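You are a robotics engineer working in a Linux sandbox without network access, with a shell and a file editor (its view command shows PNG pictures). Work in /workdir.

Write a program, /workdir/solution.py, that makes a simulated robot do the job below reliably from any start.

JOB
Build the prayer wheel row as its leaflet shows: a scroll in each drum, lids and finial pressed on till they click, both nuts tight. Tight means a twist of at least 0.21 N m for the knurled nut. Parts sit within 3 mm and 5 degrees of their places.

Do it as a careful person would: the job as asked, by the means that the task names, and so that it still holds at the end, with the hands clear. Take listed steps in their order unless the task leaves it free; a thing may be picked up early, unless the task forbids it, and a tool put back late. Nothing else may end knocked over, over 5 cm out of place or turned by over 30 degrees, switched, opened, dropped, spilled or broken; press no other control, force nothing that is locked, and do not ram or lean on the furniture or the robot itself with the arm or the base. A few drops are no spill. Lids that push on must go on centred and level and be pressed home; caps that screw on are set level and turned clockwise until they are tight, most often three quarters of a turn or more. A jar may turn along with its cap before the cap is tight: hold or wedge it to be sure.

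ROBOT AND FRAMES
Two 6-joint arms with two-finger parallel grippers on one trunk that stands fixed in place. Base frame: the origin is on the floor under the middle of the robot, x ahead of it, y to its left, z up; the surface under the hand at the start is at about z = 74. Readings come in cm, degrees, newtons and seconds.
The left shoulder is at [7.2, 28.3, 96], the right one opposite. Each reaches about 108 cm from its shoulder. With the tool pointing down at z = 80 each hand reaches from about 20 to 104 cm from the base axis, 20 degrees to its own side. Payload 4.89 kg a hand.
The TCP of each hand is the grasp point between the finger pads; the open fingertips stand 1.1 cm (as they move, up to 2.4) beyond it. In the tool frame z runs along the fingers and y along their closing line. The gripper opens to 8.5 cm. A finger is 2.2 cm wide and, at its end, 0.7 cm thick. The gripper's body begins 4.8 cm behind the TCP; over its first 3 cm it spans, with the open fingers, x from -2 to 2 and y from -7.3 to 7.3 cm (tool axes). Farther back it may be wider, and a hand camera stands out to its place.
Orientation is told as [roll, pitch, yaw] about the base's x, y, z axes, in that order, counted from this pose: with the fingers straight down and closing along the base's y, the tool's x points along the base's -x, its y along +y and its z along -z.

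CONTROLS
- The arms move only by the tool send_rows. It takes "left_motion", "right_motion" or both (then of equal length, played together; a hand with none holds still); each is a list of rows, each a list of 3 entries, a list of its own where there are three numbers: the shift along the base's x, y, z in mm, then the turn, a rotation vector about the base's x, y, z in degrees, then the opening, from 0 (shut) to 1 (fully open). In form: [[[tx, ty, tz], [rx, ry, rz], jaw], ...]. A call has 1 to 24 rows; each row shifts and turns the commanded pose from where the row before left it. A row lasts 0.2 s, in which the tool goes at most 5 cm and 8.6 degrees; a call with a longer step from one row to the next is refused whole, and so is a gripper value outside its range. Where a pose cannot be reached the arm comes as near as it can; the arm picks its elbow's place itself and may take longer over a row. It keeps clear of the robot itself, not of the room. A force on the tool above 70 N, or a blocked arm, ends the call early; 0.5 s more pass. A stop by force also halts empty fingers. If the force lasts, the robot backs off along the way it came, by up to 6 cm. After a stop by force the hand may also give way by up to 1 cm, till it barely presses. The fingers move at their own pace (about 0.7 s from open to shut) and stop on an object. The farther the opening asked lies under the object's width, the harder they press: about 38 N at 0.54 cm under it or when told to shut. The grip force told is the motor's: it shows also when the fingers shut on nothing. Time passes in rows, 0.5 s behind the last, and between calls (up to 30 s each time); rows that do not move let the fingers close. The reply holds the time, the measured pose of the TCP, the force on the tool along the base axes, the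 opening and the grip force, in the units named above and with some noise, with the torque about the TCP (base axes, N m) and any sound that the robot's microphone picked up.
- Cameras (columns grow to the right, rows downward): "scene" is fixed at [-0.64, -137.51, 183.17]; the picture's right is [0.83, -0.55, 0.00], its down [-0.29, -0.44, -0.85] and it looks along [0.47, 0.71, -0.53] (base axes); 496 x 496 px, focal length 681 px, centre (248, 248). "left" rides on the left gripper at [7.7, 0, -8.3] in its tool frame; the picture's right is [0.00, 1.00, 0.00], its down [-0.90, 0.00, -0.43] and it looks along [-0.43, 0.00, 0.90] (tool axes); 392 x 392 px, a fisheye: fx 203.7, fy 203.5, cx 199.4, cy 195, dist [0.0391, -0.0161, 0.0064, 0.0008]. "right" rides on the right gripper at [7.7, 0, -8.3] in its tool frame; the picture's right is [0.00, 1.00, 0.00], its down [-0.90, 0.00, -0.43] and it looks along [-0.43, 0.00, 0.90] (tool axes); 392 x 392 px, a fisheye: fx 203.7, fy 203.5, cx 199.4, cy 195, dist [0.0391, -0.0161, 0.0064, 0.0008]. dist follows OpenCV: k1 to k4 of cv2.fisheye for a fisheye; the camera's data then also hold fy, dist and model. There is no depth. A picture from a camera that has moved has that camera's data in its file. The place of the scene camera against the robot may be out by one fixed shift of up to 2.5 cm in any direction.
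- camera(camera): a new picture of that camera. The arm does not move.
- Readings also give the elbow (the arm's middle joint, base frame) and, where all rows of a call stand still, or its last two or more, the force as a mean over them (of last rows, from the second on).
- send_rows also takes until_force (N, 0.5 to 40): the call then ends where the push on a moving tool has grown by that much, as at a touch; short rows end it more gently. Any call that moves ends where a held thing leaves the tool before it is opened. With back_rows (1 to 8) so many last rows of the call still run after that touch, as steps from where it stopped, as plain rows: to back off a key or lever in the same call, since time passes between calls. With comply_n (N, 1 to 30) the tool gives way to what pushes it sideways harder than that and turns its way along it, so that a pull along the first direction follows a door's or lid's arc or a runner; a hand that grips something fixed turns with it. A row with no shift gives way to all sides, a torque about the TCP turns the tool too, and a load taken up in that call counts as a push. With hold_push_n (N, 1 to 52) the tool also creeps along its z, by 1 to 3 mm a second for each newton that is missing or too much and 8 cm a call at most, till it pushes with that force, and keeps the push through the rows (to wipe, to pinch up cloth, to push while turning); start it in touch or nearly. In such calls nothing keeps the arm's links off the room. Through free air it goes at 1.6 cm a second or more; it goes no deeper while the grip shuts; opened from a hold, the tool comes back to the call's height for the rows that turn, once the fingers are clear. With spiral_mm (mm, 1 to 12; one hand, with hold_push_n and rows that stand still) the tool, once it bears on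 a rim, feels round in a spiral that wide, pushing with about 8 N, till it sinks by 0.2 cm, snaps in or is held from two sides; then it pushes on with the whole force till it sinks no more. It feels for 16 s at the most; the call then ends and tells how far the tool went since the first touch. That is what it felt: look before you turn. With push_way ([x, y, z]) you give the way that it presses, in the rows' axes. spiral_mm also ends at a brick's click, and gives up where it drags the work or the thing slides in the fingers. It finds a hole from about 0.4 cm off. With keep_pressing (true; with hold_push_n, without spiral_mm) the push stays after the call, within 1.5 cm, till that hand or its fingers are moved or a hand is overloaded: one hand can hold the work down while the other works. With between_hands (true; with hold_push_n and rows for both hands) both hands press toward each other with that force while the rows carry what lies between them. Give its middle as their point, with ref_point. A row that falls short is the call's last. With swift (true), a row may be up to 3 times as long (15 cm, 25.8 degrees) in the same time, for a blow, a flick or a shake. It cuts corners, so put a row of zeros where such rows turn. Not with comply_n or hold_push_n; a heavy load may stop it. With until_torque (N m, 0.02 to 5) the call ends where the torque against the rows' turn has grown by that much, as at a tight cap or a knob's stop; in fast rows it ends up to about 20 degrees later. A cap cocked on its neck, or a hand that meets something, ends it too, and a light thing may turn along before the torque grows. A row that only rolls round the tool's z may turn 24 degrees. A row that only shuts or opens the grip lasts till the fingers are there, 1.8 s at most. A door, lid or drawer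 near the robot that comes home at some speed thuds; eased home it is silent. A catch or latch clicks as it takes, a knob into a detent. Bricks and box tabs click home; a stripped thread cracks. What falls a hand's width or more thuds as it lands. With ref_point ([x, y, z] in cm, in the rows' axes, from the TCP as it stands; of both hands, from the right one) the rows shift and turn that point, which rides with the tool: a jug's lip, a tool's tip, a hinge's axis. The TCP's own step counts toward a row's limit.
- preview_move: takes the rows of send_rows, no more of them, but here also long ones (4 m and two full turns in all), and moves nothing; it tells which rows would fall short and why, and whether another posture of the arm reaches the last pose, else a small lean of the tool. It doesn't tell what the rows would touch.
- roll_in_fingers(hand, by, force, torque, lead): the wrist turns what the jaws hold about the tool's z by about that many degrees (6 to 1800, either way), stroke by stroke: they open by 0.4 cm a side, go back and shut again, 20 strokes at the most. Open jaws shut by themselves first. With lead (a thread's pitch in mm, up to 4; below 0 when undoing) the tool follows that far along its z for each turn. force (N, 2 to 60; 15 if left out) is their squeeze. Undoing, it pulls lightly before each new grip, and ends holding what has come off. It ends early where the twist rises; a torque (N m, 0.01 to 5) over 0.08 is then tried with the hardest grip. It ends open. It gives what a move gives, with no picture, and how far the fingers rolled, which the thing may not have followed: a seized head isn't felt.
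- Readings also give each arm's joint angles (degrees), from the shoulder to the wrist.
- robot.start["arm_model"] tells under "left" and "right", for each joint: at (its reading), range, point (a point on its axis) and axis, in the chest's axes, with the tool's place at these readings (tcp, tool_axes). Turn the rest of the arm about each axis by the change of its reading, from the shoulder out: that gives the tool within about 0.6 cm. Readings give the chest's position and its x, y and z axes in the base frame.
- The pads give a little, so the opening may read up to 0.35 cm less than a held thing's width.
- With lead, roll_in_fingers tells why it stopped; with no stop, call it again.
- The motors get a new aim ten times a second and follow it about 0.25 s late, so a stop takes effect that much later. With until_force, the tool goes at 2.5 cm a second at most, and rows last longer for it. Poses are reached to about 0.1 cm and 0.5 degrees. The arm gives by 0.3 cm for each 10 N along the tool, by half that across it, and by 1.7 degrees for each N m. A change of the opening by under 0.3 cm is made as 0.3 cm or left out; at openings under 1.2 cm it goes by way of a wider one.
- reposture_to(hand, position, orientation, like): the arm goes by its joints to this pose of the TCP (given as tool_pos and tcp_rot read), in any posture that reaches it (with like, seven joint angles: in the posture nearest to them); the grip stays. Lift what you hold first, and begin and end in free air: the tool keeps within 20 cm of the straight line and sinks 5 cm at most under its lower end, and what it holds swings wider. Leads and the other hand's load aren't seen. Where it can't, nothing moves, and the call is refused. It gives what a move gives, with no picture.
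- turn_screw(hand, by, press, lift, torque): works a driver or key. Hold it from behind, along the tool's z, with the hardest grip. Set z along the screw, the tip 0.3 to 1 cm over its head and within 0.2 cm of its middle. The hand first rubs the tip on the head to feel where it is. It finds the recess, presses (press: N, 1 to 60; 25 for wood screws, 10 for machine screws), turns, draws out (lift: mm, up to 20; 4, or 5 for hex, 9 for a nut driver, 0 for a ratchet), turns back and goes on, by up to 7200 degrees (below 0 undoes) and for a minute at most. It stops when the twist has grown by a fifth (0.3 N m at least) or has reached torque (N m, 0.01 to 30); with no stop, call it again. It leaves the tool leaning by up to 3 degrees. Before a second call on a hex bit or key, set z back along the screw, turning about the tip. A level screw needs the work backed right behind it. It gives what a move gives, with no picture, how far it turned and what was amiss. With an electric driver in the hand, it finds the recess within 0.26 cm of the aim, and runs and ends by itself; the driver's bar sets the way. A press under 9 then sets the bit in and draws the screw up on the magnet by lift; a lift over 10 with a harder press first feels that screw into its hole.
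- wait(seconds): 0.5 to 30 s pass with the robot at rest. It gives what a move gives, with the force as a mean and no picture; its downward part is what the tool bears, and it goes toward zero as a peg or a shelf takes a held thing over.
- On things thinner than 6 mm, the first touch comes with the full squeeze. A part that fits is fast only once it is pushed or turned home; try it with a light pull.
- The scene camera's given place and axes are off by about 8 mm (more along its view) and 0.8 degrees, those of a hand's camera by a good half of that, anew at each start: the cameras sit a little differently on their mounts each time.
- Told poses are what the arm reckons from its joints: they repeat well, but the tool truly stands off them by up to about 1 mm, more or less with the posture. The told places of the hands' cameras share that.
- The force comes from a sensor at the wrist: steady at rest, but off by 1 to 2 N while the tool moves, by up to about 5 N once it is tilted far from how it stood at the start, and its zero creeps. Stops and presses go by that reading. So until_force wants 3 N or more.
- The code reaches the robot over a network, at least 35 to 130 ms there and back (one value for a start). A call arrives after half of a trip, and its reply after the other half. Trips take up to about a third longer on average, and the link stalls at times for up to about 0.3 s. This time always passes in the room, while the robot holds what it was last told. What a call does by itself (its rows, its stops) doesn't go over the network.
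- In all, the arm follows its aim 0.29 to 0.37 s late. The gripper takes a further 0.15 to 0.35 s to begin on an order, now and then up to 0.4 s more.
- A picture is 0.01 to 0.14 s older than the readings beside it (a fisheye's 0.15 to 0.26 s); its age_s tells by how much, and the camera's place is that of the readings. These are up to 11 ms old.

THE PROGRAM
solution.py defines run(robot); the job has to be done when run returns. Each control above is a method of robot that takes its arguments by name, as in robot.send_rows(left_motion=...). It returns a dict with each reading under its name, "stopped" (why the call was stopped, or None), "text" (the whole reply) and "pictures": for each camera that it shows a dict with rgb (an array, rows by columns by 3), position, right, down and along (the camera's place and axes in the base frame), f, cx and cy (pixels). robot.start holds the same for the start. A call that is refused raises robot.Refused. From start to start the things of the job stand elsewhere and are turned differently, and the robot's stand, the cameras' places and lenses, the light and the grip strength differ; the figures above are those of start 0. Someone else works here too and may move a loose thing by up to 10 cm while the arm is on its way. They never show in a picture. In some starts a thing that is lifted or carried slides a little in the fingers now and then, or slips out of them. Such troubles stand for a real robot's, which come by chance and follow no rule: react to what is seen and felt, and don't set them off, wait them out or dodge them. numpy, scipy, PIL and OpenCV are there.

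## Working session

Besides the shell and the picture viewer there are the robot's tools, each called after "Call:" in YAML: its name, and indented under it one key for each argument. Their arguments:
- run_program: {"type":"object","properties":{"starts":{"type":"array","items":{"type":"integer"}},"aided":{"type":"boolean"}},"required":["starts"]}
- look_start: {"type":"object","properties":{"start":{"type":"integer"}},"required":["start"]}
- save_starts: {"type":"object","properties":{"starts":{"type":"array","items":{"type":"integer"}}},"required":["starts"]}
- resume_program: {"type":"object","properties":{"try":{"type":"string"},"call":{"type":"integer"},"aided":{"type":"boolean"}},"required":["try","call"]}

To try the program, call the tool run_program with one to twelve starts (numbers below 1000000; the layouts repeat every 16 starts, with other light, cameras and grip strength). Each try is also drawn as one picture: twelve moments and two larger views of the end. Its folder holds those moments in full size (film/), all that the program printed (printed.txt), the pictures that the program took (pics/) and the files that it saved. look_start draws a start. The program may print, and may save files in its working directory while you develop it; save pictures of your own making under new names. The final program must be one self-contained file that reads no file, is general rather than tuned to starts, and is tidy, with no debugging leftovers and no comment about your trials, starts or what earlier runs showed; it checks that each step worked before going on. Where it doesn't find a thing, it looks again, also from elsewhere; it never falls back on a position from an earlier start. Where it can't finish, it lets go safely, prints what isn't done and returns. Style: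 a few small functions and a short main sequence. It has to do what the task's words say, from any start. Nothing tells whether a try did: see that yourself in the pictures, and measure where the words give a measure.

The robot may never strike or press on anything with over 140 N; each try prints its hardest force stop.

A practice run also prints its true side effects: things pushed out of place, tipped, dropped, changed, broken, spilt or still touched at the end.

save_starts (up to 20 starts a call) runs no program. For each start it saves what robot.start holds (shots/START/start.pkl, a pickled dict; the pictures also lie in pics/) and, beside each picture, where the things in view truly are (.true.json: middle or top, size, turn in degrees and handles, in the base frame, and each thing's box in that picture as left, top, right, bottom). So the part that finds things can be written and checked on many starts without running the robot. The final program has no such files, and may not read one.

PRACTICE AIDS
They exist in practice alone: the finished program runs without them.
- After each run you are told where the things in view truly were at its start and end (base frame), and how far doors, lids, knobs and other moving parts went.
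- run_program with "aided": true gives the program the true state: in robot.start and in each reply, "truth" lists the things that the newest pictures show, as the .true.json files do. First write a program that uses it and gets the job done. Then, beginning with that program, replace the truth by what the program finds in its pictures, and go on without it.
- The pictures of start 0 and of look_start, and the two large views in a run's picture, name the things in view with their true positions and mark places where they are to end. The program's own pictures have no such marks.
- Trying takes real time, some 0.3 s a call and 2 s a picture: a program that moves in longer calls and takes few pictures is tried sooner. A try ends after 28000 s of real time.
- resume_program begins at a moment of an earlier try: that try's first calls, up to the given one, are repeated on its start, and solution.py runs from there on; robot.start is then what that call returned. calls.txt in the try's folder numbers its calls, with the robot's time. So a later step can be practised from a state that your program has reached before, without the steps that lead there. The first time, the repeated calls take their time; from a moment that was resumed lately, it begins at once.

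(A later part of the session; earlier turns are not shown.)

```bash
mkdir -p /workdir/src; cd /workdir; cat > src/10_head.py <<'E'
"""Builds the prayer wheel row in the order of its leaflet.

Lengths are in cm and angles in degrees.  A pose is a 4 x 4 matrix in the base frame; a part's own
frame has its origin under its middle, z along its bore and x along its length.
"""
import itertools
from dataclasses import dataclass

import cv2
import numpy as np
from scipy.optimize import least_squares
from scipy.spatial.transform import Rotation

TABLE = 74.0
X, Y, Z = np.eye(3)
DOWN = np.diag([-1.0, 1.0, -1.0])


class Trouble(Exception):
    """A step did not work."""


# ---------------------------------------------------------------- geometry

def norm(v):
    return np.linalg.norm(v, axis=-1)


def unit(v):
    return v / (norm(v)[..., None] + 1e-12)


def spin(axis, degrees):
    return Rotation.from_rotvec(axis * degrees, degrees=True).as_matrix()


def pose_at(point, turn=np.eye(3)):
    pose = np.eye(4)
    pose[:3, :3], pose[:3, 3] = turn, point
    return pose


def shifted(pose, shift):
    return pose_at(pose[:3, 3] + shift, pose[:3, :3])


def apply(pose, points):
    return np.asarray(points) @ pose[:3, :3].T + pose[:3, 3]


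def heading(v):
    return np.degrees(np.arctan2(v[1], v[0]))


def tool_turn(yaw, pitch=0, roll=0):
    """The fingers straight down, pitched about their closing line, rolled across it, and yawed."""
    return spin(Z, yaw) @ spin(X, roll) @ spin(Y, pitch) @ DOWN


def fingertips(opening):
    """How far the fingertips stand beyond the TCP."""
    return 2.35 - 1.25 * (max(opening - 2, 0) / 6.5) ** 2


def hand_balls(opening):
    """Balls (x, y, z, radius) in the tool frame that stand for the gripper and its camera."""
    y, z = opening / 2, fingertips(opening)
    finger = [(x, y + 0.35, z - back, 0.45) for x in (-0.7, 0, 0.7) for back in (0.45, 1.1, 1.8, 2.5)]
    for side in (-1, 1):
        finger += [(0.5 * side, y + 0.9, z - 3.7, 0.9), (0.5 * side, y + 2.3, z - 5.1, 1.0),
                   (side, y + 0.9, z - 5.2, 1.0), (0.5 * side, y / 2 + 4, -5.5, 1.2),
                   (0.5 * side, 5.8, -7.0, 1.2), (0, 2.4 + side, -7.0, 2.1)]
    body = [(0, 0, -7, 2.1), (0, 0, -11.5, 4.2), (0, 0, -15, 4.2), (0, 0, -19, 4.2),
            (-5, 0, -12.5, 2.8), (8.4, 0, -9.7, 2.8)]
    return np.vstack([finger, np.multiply(finger, (1, -1, 1, 1)), body])


E
cat > src/20_view.py <<'E'
# ---------------------------------------------------------------- pictures

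class View:
    """A hand camera's picture, with the mount's error (shift and rotation vector) taken out."""

    def __init__(self, picture, tool, opening, mount):
        self.picture, self.tool, self.opening = picture, tool, opening
        self.rgb = picture["rgb"]
        self.focal = np.array([picture["f"], picture["fy"]])
        self.centre = np.array([picture["cx"], picture["cy"]])
        self.aim(mount)

    def aim(self, mount):
        axes = np.array([self.picture[key] for key in ("right", "down", "along")]).T
        self.eye = self.picture["position"] + axes @ mount[:3]
        self.axes = axes @ Rotation.from_rotvec(mount[3:6]).as_matrix()

    def lens(self, angle):
        return np.polyval([*self.picture["dist"][::-1], 1], np.minimum(angle, 1.4) ** 2)

    def pixel(self, points):
        q = (points - self.eye) @ self.axes
        radius = norm(q[..., :2]) + 1e-9
        angle = np.arctan2(radius, q[..., 2])
        return self.centre + self.focal * q[..., :2] * (angle * self.lens(angle) / radius)[..., None]

    def ground(self, pixels, height=TABLE):
        q = (pixels - self.centre) / self.focal
        angle = radius = norm(q)[..., None] + 1e-9
        for _ in range(5):
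            angle = radius / self.lens(angle)
        ray = np.concatenate([q / radius * np.sin(angle), np.cos(angle)], -1) @ self.axes.T
        return self.eye + ray * (height - self.eye[2]) / np.minimum(ray[..., 2:], -1e-3)


def sample(image, pixels, method=cv2.INTER_LINEAR):
    pixels = pixels.astype(np.float32)
    return cv2.remap(image, pixels[..., 0], pixels[..., 1], method)


def level_grid(low, high, step, height=TABLE):
    x, y = np.meshgrid(np.arange(low[0], high[0], step), np.arange(low[1], high[1], step))
    return np.stack([x, y, np.full_like(x, height)], -1)


def grain(view, grid):
    """The table's wood grain, laid flat on the grid; zero where something else shows."""
    light = sample(view.rgb, view.pixel(grid), cv2.INTER_CUBIC).astype(np.float32).sum(2)
    level = np.log(light + 10)
    fine = cv2.GaussianBlur(level, (0, 0), 1.2) - cv2.GaussianBlur(level, (0, 0), 5)
    other = (np.abs(fine) > 0.08) | (light < 0.5 * np.median(light[light > 30])) | (light > 740)
    return fine * (cv2.dilate(other.astype(np.uint8), np.ones((9, 9))) == 0)


def match_grain(first, second, reach, half=24):
    """Yields (row, column, shift) for patches of one grain picture that are found in the other."""
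    places = range(half + reach, len(first) - half - reach, 32)
    for row, column in itertools.product(places, places):
        patch = first[row - half:row + half + 1, column - half:column + half + 1]
        wide = half + reach
        around = second[row - wide:row + wide + 1, column - wide:column + wide + 1]
        if (patch == 0).mean() > 0.05 or (around == 0).mean() > 0.2:
            continue
        likeness = cv2.matchTemplate(around, patch, cv2.TM_CCOEFF_NORMED)
        _, best, _, (u, v) = cv2.minMaxLoc(likeness)
        if best > 0.6 and 0 < min(u, v) and max(u, v) < 2 * reach:
            tops = [(a - c) / (2 * (a - 2 * b + c) - 1e-9)
                    for a, b, c in (likeness[v, u - 1:u + 2], likeness[v - 1:v + 2, u])]
            yield row, column, np.array([u - reach + tops[0], v - reach + tops[1], 0])


def find_mount(views, middle):
    """The camera mount's error, such that the wood grain agrees between the views."""
    mount, step = np.zeros(6), 0.1
    grid = level_grid(middle[:2] - 22, middle[:2] + 22, step)
    for reach in (28, 8, 4):
        grains, pairs = [grain(view, grid) for view in views], []
        for i, j in itertools.combinations(range(len(views)), 2):
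            found = [(grid[r, c], grid[r, c] + step * shift)
                     for r, c, shift in match_grain(grains[i], grains[j], reach)]
            if found:
                here, there = np.swapaxes(found, 0, 1)
                pairs.append((views[i], views[i].pixel(here), views[j], views[j].pixel(there)))

        def misfit(trial):
            for view in views:
                view.aim(trial)
            gaps = [(a.ground(p) - b.ground(q))[:, :2].ravel() for a, p, b, q in pairs]
            return np.concatenate(gaps + [trial * (0.03, 0.03, 0.03, 2, 2, 2)])

        mount = least_squares(misfit, mount, loss="soft_l1", f_scale=0.004 * reach).x
        gaps = np.abs(misfit(mount))
    return mount, np.count_nonzero(gaps < 0.05) > max(200, 0.6 * len(gaps))


E
cat > src/50_arm.py <<'E'
# ---------------------------------------------------------------- arms

class Arm:
    """One arm: its kinematics (elbow up, wrist unflipped), its moves and its camera."""

    UPPER, FORE, OFFSET, WRIST, TOOL = 42.5, 39.2, 13.3, 10.0, 24.2

    def __init__(self, robot, name):
        self.robot, self.name, self.reply = robot, name, robot.start
        self.side = 1 if name == "left" else -1
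        self.shoulder = np.add(robot.start["chest position"], robot.start["arm_model"][name]["point"][0])
        self.mount, self.jaw, self.heard = np.zeros(6), 1.0, ""

    def reading(self, key):
        return self.reply[f"{self.name}_{key}"]

    @property
    def pose(self):
        turn = Rotation.from_euler("xyz", self.reading("tcp_rot"), degrees=True).as_matrix()
        return pose_at(self.reading("tool_pos"), turn @ DOWN)

    def wrist(self, point, axis):
        """The wrist's centre, the axis of the last joint but one, and the elbow's axis."""
        centre = point - self.TOOL * axis
        out = (centre - self.shoulder)[:2]
        angle = np.arctan2(out[1], out[0]) + self.side * np.arcsin(min(1, self.OFFSET / norm(out)))
        across = np.array([-np.sin(angle), np.cos(angle), 0])
        return centre, unit(np.cross(axis, across)), across

    def roll(self, pose):
        """The last joint's angle."""
        _, ahead, _ = self.wrist(pose[:3, 3], pose[:3, 2])
        return np.degrees(np.arctan2(pose[:3, 1] @ ahead, -pose[:3, 0] @ ahead))

    def forearm_end(self, pose):
        centre, ahead, across = self.wrist(pose[:3, 3], pose[:3, 2])
        return centre - self.WRIST * ahead + self.side * self.OFFSET * across

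    def spare(self, pose):
        """How much reach is left at a pose."""
        return self.UPPER + self.FORE - norm(self.forearm_end(pose) - self.shoulder)

    def reaches(self, pose, spare=0.6):
        _, _, across = self.wrist(pose[:3, 3], pose[:3, 2])
        return spare < self.spare(pose) < 52 and abs(self.roll(pose)) < 167 and abs(across @ pose[:3, 2]) < 0.88

    def raised(self, pose, height):
        """The pose at another height, drawn in towards the shoulder as far as the reach asks."""
        pose = shifted(pose, Z * (height - pose[2, 3]))
        while self.spare(pose) < 0.6:
            pose = shifted(pose, 0.2 * unit((self.shoulder - pose[:3, 3]) * (1, 1, 0)))
        return pose

    def balls(self, pose, opening):
        """Centres and radii of balls that stand for the hand, the wrist and the forearm."""
        centre, ahead, _ = self.wrist(pose[:3, 3], pose[:3, 2])
        knee, end, hand = centre - self.WRIST * ahead, self.forearm_end(pose), hand_balls(opening)
        line = unit(self.shoulder - end)
        span = min(norm(self.shoulder - end), self.UPPER + self.FORE)
        cosine = (self.FORE ** 2 + span ** 2 - self.UPPER ** 2) / (2 * self.FORE * span)
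        elbow = end + self.FORE * (cosine * line + np.sqrt(max(0, 1 - cosine ** 2)) * unit(Z - line[2] * line))
        links = np.vstack([np.linspace(centre, knee, 3), np.linspace(knee, end, 3), np.linspace(end, elbow, 8)])
        return np.vstack([apply(pose, hand[:, :3]), links]), np.r_[hand[:, 3], [5.5] * 7, [4.5] * 7]

    def take(self, reply):
        self.reply = reply
        self.heard += str(reply.get("heard", ""))
        return reply["stopped"]

    def play(self, steps, **options):
        """Sends (shift, turn) steps; returns why the arm stopped early, or None."""
        rows = [[[10 * float(v) for v in shift], [float(v) for v in turn], self.jaw] for shift, turn in steps]
        for first in range(0, len(rows), 24):
            reply = self.robot.send_rows(**{f"{self.name}_motion": rows[first:first + 24]}, **options)
            if self.take(reply):
                return reply["stopped"]
        return None

    def rest(self, rows, **options):
        return self.play([((0, 0, 0), (0, 0, 0))] * rows, **options)

    def between(self, start, end, share):
        """A pose on the straight way between two, with the last joint turning within its range."""
        point, axis = ((1 - share) * start[:3, [3, 2]] + share * end[:3, [3, 2]]).T
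        axis = unit(axis)
        _, ahead, _ = self.wrist(point, axis)
        x = spin(axis, (1 - share) * self.roll(start) + share * self.roll(end)) @ -ahead
        return pose_at(point, np.column_stack([x, np.cross(axis, x), axis]))

    def move(self, *poses, pace=3.5):
        """Goes through the poses in free air and comes to rest at the last."""
        way = [self.pose]
        for end in poses:
            start = way[-1]
            turn = abs(self.roll(end) - self.roll(start)) + 90 * norm(end[:3, 2] - start[:3, 2])
            turn += 90 * norm(unit(end[:2, 3] - self.shoulder[:2]) - unit(start[:2, 3] - self.shoulder[:2]))
            count = int(max(norm(end[:3, 3] - start[:3, 3]) / pace, turn / 8)) + 1
            way += [self.between(start, end, (i + 1) / count) for i in range(count)]
        steps = [(b[:3, 3] - a[:3, 3], Rotation.from_matrix(b[:3, :3] @ a[:3, :3].T).as_rotvec(degrees=True))
                 for a, b in zip(way, way[1:])]
        stopped = self.play(steps + [((0, 0, 0), (0, 0, 0))] * 2)
        if stopped or norm(self.pose[:3, 3] - poses[-1][:3, 3]) > 1.5:
            raise Trouble(f"the {self.name} arm was stopped on its way")

    def look(self):
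        picture = self.robot.camera(camera=self.name)["pictures"][self.name]
        return View(picture, self.pose, self.reading("opening"), self.mount)

    def look_from(self, point, turn):
        self.move(self.raised(pose_at(point, turn), point[2]))
        return self.look()

    def park(self):
        home = pose_at(self.shoulder + (36, 8 * self.side, 14), DOWN)
        if norm(self.pose[:3, 3] - home[:3, 3]) > 2:
            self.move(self.raised(self.pose, max(self.pose[2, 3], TABLE + 28)), home)

    def calibrate(self, middle):
        """Finds the camera's true place on the hand from views of the table around a point."""
        views = []
        for turns in (((110, 0, 0), (55, 0, 22), (0, 22, 0), (0, -22, 0), (-55, 0, 22), (-110, 0, 0)),
                      ((-70, 20, 0), (-20, 0, -22), (20, 0, 22), (70, 20, 0))):
            views += [self.look_from(middle + Z * 21, tool_turn(*turn)) for turn in turns]
            for view in views:
                view.aim(np.zeros(6))
            self.mount, agrees = find_mount(views, middle)
            if agrees:
                return views
        raise Trouble(f"the {self.name} camera could not be calibrated")


E
cat > dev/logwrap.py <<'E'


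import pickle as _pk, traceback as _tb
_run = run
_keep = {}
class _Log:
    def __init__(s, r): s._r = r; s.start = r.start; s.Refused = r.Refused; s.log = [('start', {}, r.start)]
    def __getattr__(s, n):
        f = getattr(s._r, n)
        def g(**k):
            try: rep = f(**k)
            except s.Refused as e:
                s.log.append((n, k, str(e))); raise
            s.log.append((n, k, rep)); return rep
        return g
def run(robot):
    L = _Log(robot)
    try: _run(L)
    finally: _pk.dump(dict(log=L.log, keep=_keep), open('log.pkl', 'wb'))
E
cat > dev/e8.py <<'E'
def run(robot):
    arms=[Arm(robot,'left'),Arm(robot,'right')]
    middle=np.mean([a.pose[:3,3] for a in arms],0); middle[2]=TABLE
    arms[1].park()
    V=[]
    for a in arms:
        a.move(a.raised(a.pose,102))
        try: vs=a.calibrate(middle+(10,22*a.side,0))
        except Trouble as e: print(e); vs=[]
        print(a.name,a.mount[:3].round(3),np.degrees(a.mount[3:]).round(2),len(vs))
        for dx,dy,yaw in ((12,14,0),(12,44,0),(34,44,150),(34,14,130)):
            vs.append(a.look_from(middle+(dx,dy*a.side,28),tool_turn(-yaw*a.side)))
        a.park(); V+=[(a.name,v.picture,v.tool,v.opening,a.mount) for v in vs]
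    _keep['views']=V; _keep['middle']=middle
E
cat src/10_head.py src/20_view.py src/50_arm.py dev/e8.py dev/logwrap.py > solution.py
cat > /tmp/t.py <<'E'
import sys; sys.path.insert(0,'/workdir')
from solution import *
import pickle
class R: start=pickle.load(open('/workdir/shots/0/start.pkl','rb'))
for n in ('left','right'):
    a=Arm(R,n); print(a.roll(a.pose),a.forearm_end(a.pose),a.balls(a.pose,8.5)[0][-1],R.start[n+'_elbow'])
    p=pose_at(a.pose[:3,3],tool_turn(70,10,5)); print(a.roll(p), np.abs(a.between(a.pose,p,1)-p).max(), np.abs(a.between(a.pose,p,0)-a.pose).max())
E
python3 /tmp/t.py
```

```text
5.063302223324755 [ 49.495213    45.84553754 128.99      ] [ 11.52300482  42.48112165 138.12411797] [11.61, 41.8, 138.1]
-61.917903747400615 2.242428465137891e-12 2.0000667788622195e-12
1.1547075227989894 [ 51.08658171 -41.17958026 130.26031486] [ 12.65712537 -41.887073   137.96202504] [12.59, -41.21, 138.01]
-65.80163184410532 2.266076215562407e-12 2.0000667788622195e-12
```

```bash
cd /workdir && ls -la . src dev runs && cat src/10_head.py src/20_view.py src/50_arm.py dev/e8.py dev/logwrap.py
```

```text
.:
total 48
drwxr-xr-x  8 agent agent  4096 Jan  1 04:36 .
drwxr-xr-x 22 root  root   4096 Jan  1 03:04 ..
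drwxr-xr-x  2 agent agent  4096 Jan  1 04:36 dev
drwxr-xr-x  2 agent agent  4096 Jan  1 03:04 pics
drwxr-xr-x 11 agent agent  4096 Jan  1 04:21 runs
drwxr-xr-x 18 agent agent  4096 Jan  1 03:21 shots
-rw-r--r--  1 agent agent 14575 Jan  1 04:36 solution.py
drwxr-xr-x  2 agent agent  4096 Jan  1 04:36 src
drwxr-xr-x  3 agent agent  4096 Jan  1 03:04 start0

dev:
total 104
drwxr-xr-x 2 agent agent 4096 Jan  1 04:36 .
drwxr-xr-x 8 agent agent 4096 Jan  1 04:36 ..
-rw-r--r-- 1 agent agent 2104 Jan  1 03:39 c1.py
-rw-r--r-- 1 agent agent 2747 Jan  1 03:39 c2.py
-rw-r--r-- 1 agent agent  357 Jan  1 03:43 cal3.pkl
-rw-r--r-- 1 agent agent 1127 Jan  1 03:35 e1.py
-rw-r--r-- 1 agent agent 1879 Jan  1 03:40 e2.py
-rw-r--r-- 1 agent agent 1448 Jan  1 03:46 e3.py
-rw-r--r-- 1 agent agent 1119 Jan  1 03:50 e4.py
-rw-r--r-- 1 agent agent 1428 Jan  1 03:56 e5.py
-rw-r--r-- 1 agent agent  723 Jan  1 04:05 e6.py
-rw-r--r-- 1 agent agent  857 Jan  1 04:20 e7.py
-rw-r--r-- 1 agent agent  678 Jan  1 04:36 e8.py
-rw-r--r-- 1 agent agent 1162 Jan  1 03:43 g1.py
-rw-r--r-- 1 agent agent 1246 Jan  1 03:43 g2.py
-rw-r--r-- 1 agent agent 1451 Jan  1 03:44 g3.py
-rw-r--r-- 1 agent agent 1595 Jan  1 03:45 g4.py
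-rw-r--r-- 1 agent agent 2466 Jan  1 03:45 g5.py
-rw-r--r-- 1 agent agent  433 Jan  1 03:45 g6.py
-rw-r--r-- 1 agent agent  650 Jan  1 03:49 g7.py
-rw-r--r-- 1 agent agent  571 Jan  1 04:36 logwrap.py
-rw-r--r-- 1 agent agent  802 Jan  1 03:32 mont.py
-rw-r--r-- 1 agent agent 1334 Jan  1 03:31 u.py
-rw-r--r-- 1 agent agent 4778 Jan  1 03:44 vis.py
-rw-r--r-- 1 agent agent 2796 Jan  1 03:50 xlib.py

runs:
total 44
drwxr-xr-x 11 agent agent 4096 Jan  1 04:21 .
drwxr-xr-x  8 agent agent 4096 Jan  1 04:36 ..
drwxr-xr-x  3 agent agent 4096 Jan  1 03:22 002_start1
drwxr-xr-x  4 agent agent 4096 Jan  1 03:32 003_start3
drwxr-xr-x  4 agent agent 4096 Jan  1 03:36 004_start3
drwxr-xr-x  4 agent agent 4096 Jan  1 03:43 005_start3
drwxr-xr-x  4 agent agent 4096 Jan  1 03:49 006_start3
drwxr-xr-x  4 agent agent 4096 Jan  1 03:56 007_start3
drwxr-xr-x  4 agent agent 4096 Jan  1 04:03 008_start3
drwxr-xr-x  4 agent agent 4096 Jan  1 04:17 009_start3
drwxr-xr-x  4 agent agent 4096 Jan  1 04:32 010_start3

src:
total 28
drwxr-xr-x 2 agent agent 4096 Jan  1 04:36 .
drwxr-xr-x 8 agent agent 4096 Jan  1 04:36 ..
-rw-r--r-- 1 agent agent 2289 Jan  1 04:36 10_head.py
-rw-r--r-- 1 agent agent 4513 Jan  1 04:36 20_view.py
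-rw-r--r-- 1 agent agent 6524 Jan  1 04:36 50_arm.py
"""Builds the prayer wheel row in the order of its leaflet.

Lengths are in cm and angles in degrees.  A pose is a 4 x 4 matrix in the base frame; a part's own
frame has its origin under its middle, z along its bore and x along its length.
"""
import itertools
from dataclasses import dataclass

import cv2
import numpy as np
from scipy.optimize import least_squares
from scipy.spatial.transform import Rotation

TABLE = 74.0
X, Y, Z = np.eye(3)
DOWN = np.diag([-1.0, 1.0, -1.0])


class Trouble(Exception):
    """A step did not work."""


# ---------------------------------------------------------------- geometry

def norm(v):
    return np.linalg.norm(v, axis=-1)


def unit(v):
    return v / (norm(v)[..., None] + 1e-12)


def spin(axis, degrees):
    return Rotation.from_rotvec(axis * degrees, degrees=True).as_matrix()


def pose_at(point, turn=np.eye(3)):
    pose = np.eye(4)
    pose[:3, :3], pose[:3, 3] = turn, point
    return pose


def shifted(pose, shift):
    return pose_at(pose[:3, 3] + shift, pose[:3, :3])


def apply(pose, points):
    return np.asarray(points) @ pose[:3, :3].T + pose[:3, 3]


def heading(v):
    return np.degrees(np.arctan2(v[1], v[0]))


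def tool_turn(yaw, pitch=0, roll=0):
    """The fingers straight down, pitched about their closing line, rolled across it, and yawed."""
    return spin(Z, yaw) @ spin(X, roll) @ spin(Y, pitch) @ DOWN


def fingertips(opening):
    """How far the fingertips stand beyond the TCP."""
    return 2.35 - 1.25 * (max(opening - 2, 0) / 6.5) ** 2


def hand_balls(opening):
    """Balls (x, y, z, radius) in the tool frame that stand for the gripper and its camera."""
    y, z = opening / 2, fingertips(opening)
    finger = [(x, y + 0.35, z - back, 0.45) for x in (-0.7, 0, 0.7) for back in (0.45, 1.1, 1.8, 2.5)]
    for side in (-1, 1):
        finger += [(0.5 * side, y + 0.9, z - 3.7, 0.9), (0.5 * side, y + 2.3, z - 5.1, 1.0),
                   (side, y + 0.9, z - 5.2, 1.0), (0.5 * side, y / 2 + 4, -5.5, 1.2),
                   (0.5 * side, 5.8, -7.0, 1.2), (0, 2.4 + side, -7.0, 2.1)]
    body = [(0, 0, -7, 2.1), (0, 0, -11.5, 4.2), (0, 0, -15, 4.2), (0, 0, -19, 4.2),
            (-5, 0, -12.5, 2.8), (8.4, 0, -9.7, 2.8)]
    return np.vstack([finger, np.multiply(finger, (1, -1, 1, 1)), body])


# ---------------------------------------------------------------- pictures

class View:
    """A hand camera's picture, with the mount's error (shift and rotation vector) taken out."""

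    def __init__(self, picture, tool, opening, mount):
        self.picture, self.tool, self.opening = picture, tool, opening
        self.rgb = picture["rgb"]
        self.focal = np.array([picture["f"], picture["fy"]])
        self.centre = np.array([picture["cx"], picture["cy"]])
        self.aim(mount)

    def aim(self, mount):
        axes = np.array([self.picture[key] for key in ("right", "down", "along")]).T
        self.eye = self.picture["position"] + axes @ mount[:3]
        self.axes = axes @ Rotation.from_rotvec(mount[3:6]).as_matrix()

    def lens(self, angle):
        return np.polyval([*self.picture["dist"][::-1], 1], np.minimum(angle, 1.4) ** 2)

    def pixel(self, points):
        q = (points - self.eye) @ self.axes
        radius = norm(q[..., :2]) + 1e-9
        angle = np.arctan2(radius, q[..., 2])
        return self.centre + self.focal * q[..., :2] * (angle * self.lens(angle) / radius)[..., None]

    def ground(self, pixels, height=TABLE):
        q = (pixels - self.centre) / self.focal
        angle = radius = norm(q)[..., None] + 1e-9
        for _ in range(5):
            angle = radius / self.lens(angle)
        ray = np.concatenate([q / radius * np.sin(angle), np.cos(angle)], -1) @ self.axes.T
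        return self.eye + ray * (height - self.eye[2]) / np.minimum(ray[..., 2:], -1e-3)


def sample(image, pixels, method=cv2.INTER_LINEAR):
    pixels = pixels.astype(np.float32)
    return cv2.remap(image, pixels[..., 0], pixels[..., 1], method)


def level_grid(low, high, step, height=TABLE):
    x, y = np.meshgrid(np.arange(low[0], high[0], step), np.arange(low[1], high[1], step))
    return np.stack([x, y, np.full_like(x, height)], -1)


def grain(view, grid):
    """The table's wood grain, laid flat on the grid; zero where something else shows."""
    light = sample(view.rgb, view.pixel(grid), cv2.INTER_CUBIC).astype(np.float32).sum(2)
    level = np.log(light + 10)
    fine = cv2.GaussianBlur(level, (0, 0), 1.2) - cv2.GaussianBlur(level, (0, 0), 5)
    other = (np.abs(fine) > 0.08) | (light < 0.5 * np.median(light[light > 30])) | (light > 740)
    return fine * (cv2.dilate(other.astype(np.uint8), np.ones((9, 9))) == 0)


def match_grain(first, second, reach, half=24):
    """Yields (row, column, shift) for patches of one grain picture that are found in the other."""
    places = range(half + reach, len(first) - half - reach, 32)
    for row, column in itertools.product(places, places):
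        patch = first[row - half:row + half + 1, column - half:column + half + 1]
        wide = half + reach
        around = second[row - wide:row + wide + 1, column - wide:column + wide + 1]
        if (patch == 0).mean() > 0.05 or (around == 0).mean() > 0.2:
            continue
        likeness = cv2.matchTemplate(around, patch, cv2.TM_CCOEFF_NORMED)
        _, best, _, (u, v) = cv2.minMaxLoc(likeness)
        if best > 0.6 and 0 < min(u, v) and max(u, v) < 2 * reach:
            tops = [(a - c) / (2 * (a - 2 * b + c) - 1e-9)
                    for a, b, c in (likeness[v, u - 1:u + 2], likeness[v - 1:v + 2, u])]
            yield row, column, np.array([u - reach + tops[0], v - reach + tops[1], 0])


def find_mount(views, middle):
    """The camera mount's error, such that the wood grain agrees between the views."""
    mount, step = np.zeros(6), 0.1
    grid = level_grid(middle[:2] - 22, middle[:2] + 22, step)
    for reach in (28, 8, 4):
        grains, pairs = [grain(view, grid) for view in views], []
        for i, j in itertools.combinations(range(len(views)), 2):
            found = [(grid[r, c], grid[r, c] + step * shift)
                     for r, c, shift in match_grain(grains[i], grains[j], reach)]
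            if found:
                here, there = np.swapaxes(found, 0, 1)
                pairs.append((views[i], views[i].pixel(here), views[j], views[j].pixel(there)))

        def misfit(trial):
            for view in views:
                view.aim(trial)
            gaps = [(a.ground(p) - b.ground(q))[:, :2].ravel() for a, p, b, q in pairs]
            return np.concatenate(gaps + [trial * (0.03, 0.03, 0.03, 2, 2, 2)])

        mount = least_squares(misfit, mount, loss="soft_l1", f_scale=0.004 * reach).x
        gaps = np.abs(misfit(mount))
    return mount, np.count_nonzero(gaps < 0.05) > max(200, 0.6 * len(gaps))


# ---------------------------------------------------------------- arms

class Arm:
    """One arm: its kinematics (elbow up, wrist unflipped), its moves and its camera."""

    UPPER, FORE, OFFSET, WRIST, TOOL = 42.5, 39.2, 13.3, 10.0, 24.2

    def __init__(self, robot, name):
        self.robot, self.name, self.reply = robot, name, robot.start
        self.side = 1 if name == "left" else -1
        self.shoulder = np.add(robot.start["chest position"], robot.start["arm_model"][name]["point"][0])
        self.mount, self.jaw, self.heard = np.zeros(6), 1.0, ""

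    def reading(self, key):
        return self.reply[f"{self.name}_{key}"]

    @property
    def pose(self):
        turn = Rotation.from_euler("xyz", self.reading("tcp_rot"), degrees=True).as_matrix()
        return pose_at(self.reading("tool_pos"), turn @ DOWN)

    def wrist(self, point, axis):
        """The wrist's centre, the axis of the last joint but one, and the elbow's axis."""
        centre = point - self.TOOL * axis
        out = (centre - self.shoulder)[:2]
        angle = np.arctan2(out[1], out[0]) + self.side * np.arcsin(min(1, self.OFFSET / norm(out)))
        across = np.array([-np.sin(angle), np.cos(angle), 0])
        return centre, unit(np.cross(axis, across)), across

    def roll(self, pose):
        """The last joint's angle."""
        _, ahead, _ = self.wrist(pose[:3, 3], pose[:3, 2])
        return np.degrees(np.arctan2(pose[:3, 1] @ ahead, -pose[:3, 0] @ ahead))

    def forearm_end(self, pose):
        centre, ahead, across = self.wrist(pose[:3, 3], pose[:3, 2])
        return centre - self.WRIST * ahead + self.side * self.OFFSET * across

    def spare(self, pose):
        """How much reach is left at a pose."""
        return self.UPPER + self.FORE - norm(self.forearm_end(pose) - self.shoulder)

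    def reaches(self, pose, spare=0.6):
        _, _, across = self.wrist(pose[:3, 3], pose[:3, 2])
        return spare < self.spare(pose) < 52 and abs(self.roll(pose)) < 167 and abs(across @ pose[:3, 2]) < 0.88

    def raised(self, pose, height):
        """The pose at another height, drawn in towards the shoulder as far as the reach asks."""
        pose = shifted(pose, Z * (height - pose[2, 3]))
        while self.spare(pose) < 0.6:
            pose = shifted(pose, 0.2 * unit((self.shoulder - pose[:3, 3]) * (1, 1, 0)))
        return pose

    def balls(self, pose, opening):
        """Centres and radii of balls that stand for the hand, the wrist and the forearm."""
        centre, ahead, _ = self.wrist(pose[:3, 3], pose[:3, 2])
        knee, end, hand = centre - self.WRIST * ahead, self.forearm_end(pose), hand_balls(opening)
        line = unit(self.shoulder - end)
        span = min(norm(self.shoulder - end), self.UPPER + self.FORE)
        cosine = (self.FORE ** 2 + span ** 2 - self.UPPER ** 2) / (2 * self.FORE * span)
        elbow = end + self.FORE * (cosine * line + np.sqrt(max(0, 1 - cosine ** 2)) * unit(Z - line[2] * line))
        links = np.vstack([np.linspace(centre, knee, 3), np.linspace(knee, end, 3), np.linspace(end, elbow, 8)])
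        return np.vstack([apply(pose, hand[:, :3]), links]), np.r_[hand[:, 3], [5.5] * 7, [4.5] * 7]

    def take(self, reply):
        self.reply = reply
        self.heard += str(reply.get("heard", ""))
        return reply["stopped"]

    def play(self, steps, **options):
        """Sends (shift, turn) steps; returns why the arm stopped early, or None."""
        rows = [[[10 * float(v) for v in shift], [float(v) for v in turn], self.jaw] for shift, turn in steps]
        for first in range(0, len(rows), 24):
            reply = self.robot.send_rows(**{f"{self.name}_motion": rows[first:first + 24]}, **options)
            if self.take(reply):
                return reply["stopped"]
        return None

    def rest(self, rows, **options):
        return self.play([((0, 0, 0), (0, 0, 0))] * rows, **options)

    def between(self, start, end, share):
        """A pose on the straight way between two, with the last joint turning within its range."""
        point, axis = ((1 - share) * start[:3, [3, 2]] + share * end[:3, [3, 2]]).T
        axis = unit(axis)
        _, ahead, _ = self.wrist(point, axis)
        x = spin(axis, (1 - share) * self.roll(start) + share * self.roll(end)) @ -ahead
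        return pose_at(point, np.column_stack([x, np.cross(axis, x), axis]))

    def move(self, *poses, pace=3.5):
        """Goes through the poses in free air and comes to rest at the last."""
        way = [self.pose]
        for end in poses:
            start = way[-1]
            turn = abs(self.roll(end) - self.roll(start)) + 90 * norm(end[:3, 2] - start[:3, 2])
            turn += 90 * norm(unit(end[:2, 3] - self.shoulder[:2]) - unit(start[:2, 3] - self.shoulder[:2]))
            count = int(max(norm(end[:3, 3] - start[:3, 3]) / pace, turn / 8)) + 1
            way += [self.between(start, end, (i + 1) / count) for i in range(count)]
        steps = [(b[:3, 3] - a[:3, 3], Rotation.from_matrix(b[:3, :3] @ a[:3, :3].T).as_rotvec(degrees=True))
                 for a, b in zip(way, way[1:])]
        stopped = self.play(steps + [((0, 0, 0), (0, 0, 0))] * 2)
        if stopped or norm(self.pose[:3, 3] - poses[-1][:3, 3]) > 1.5:
            raise Trouble(f"the {self.name} arm was stopped on its way")

    def look(self):
        picture = self.robot.camera(camera=self.name)["pictures"][self.name]
        return View(picture, self.pose, self.reading("opening"), self.mount)

    def look_from(self, point, turn):
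        self.move(self.raised(pose_at(point, turn), point[2]))
        return self.look()

    def park(self):
        home = pose_at(self.shoulder + (36, 8 * self.side, 14), DOWN)
        if norm(self.pose[:3, 3] - home[:3, 3]) > 2:
            self.move(self.raised(self.pose, max(self.pose[2, 3], TABLE + 28)), home)

    def calibrate(self, middle):
        """Finds the camera's true place on the hand from views of the table around a point."""
        views = []
        for turns in (((110, 0, 0), (55, 0, 22), (0, 22, 0), (0, -22, 0), (-55, 0, 22), (-110, 0, 0)),
                      ((-70, 20, 0), (-20, 0, -22), (20, 0, 22), (70, 20, 0))):
            views += [self.look_from(middle + Z * 21, tool_turn(*turn)) for turn in turns]
            for view in views:
                view.aim(np.zeros(6))
            self.mount, agrees = find_mount(views, middle)
            if agrees:
                return views
        raise Trouble(f"the {self.name} camera could not be calibrated")


def run(robot):
    arms=[Arm(robot,'left'),Arm(robot,'right')]
    middle=np.mean([a.pose[:3,3] for a in arms],0); middle[2]=TABLE
    arms[1].park()
    V=[]
    for a in arms:
        a.move(a.raised(a.pose,102))
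        try: vs=a.calibrate(middle+(10,22*a.side,0))
        except Trouble as e: print(e); vs=[]
        print(a.name,a.mount[:3].round(3),np.degrees(a.mount[3:]).round(2),len(vs))
        for dx,dy,yaw in ((12,14,0),(12,44,0),(34,44,150),(34,14,130)):
            vs.append(a.look_from(middle+(dx,dy*a.side,28),tool_turn(-yaw*a.side)))
        a.park(); V+=[(a.name,v.picture,v.tool,v.opening,a.mount) for v in vs]
    _keep['views']=V; _keep['middle']=middle


import pickle as _pk, traceback as _tb
_run = run
_keep = {}
class _Log:
    def __init__(s, r): s._r = r; s.start = r.start; s.Refused = r.Refused; s.log = [('start', {}, r.start)]
    def __getattr__(s, n):
        f = getattr(s._r, n)
        def g(**k):
            try: rep = f(**k)
            except s.Refused as e:
                s.log.append((n, k, str(e))); raise
            s.log.append((n, k, rep)); return rep
        return g
def run(robot):
    L = _Log(robot)
    try: _run(L)
    finally: _pk.dump(dict(log=L.log, keep=_keep), open('log.pkl', 'wb'))
```

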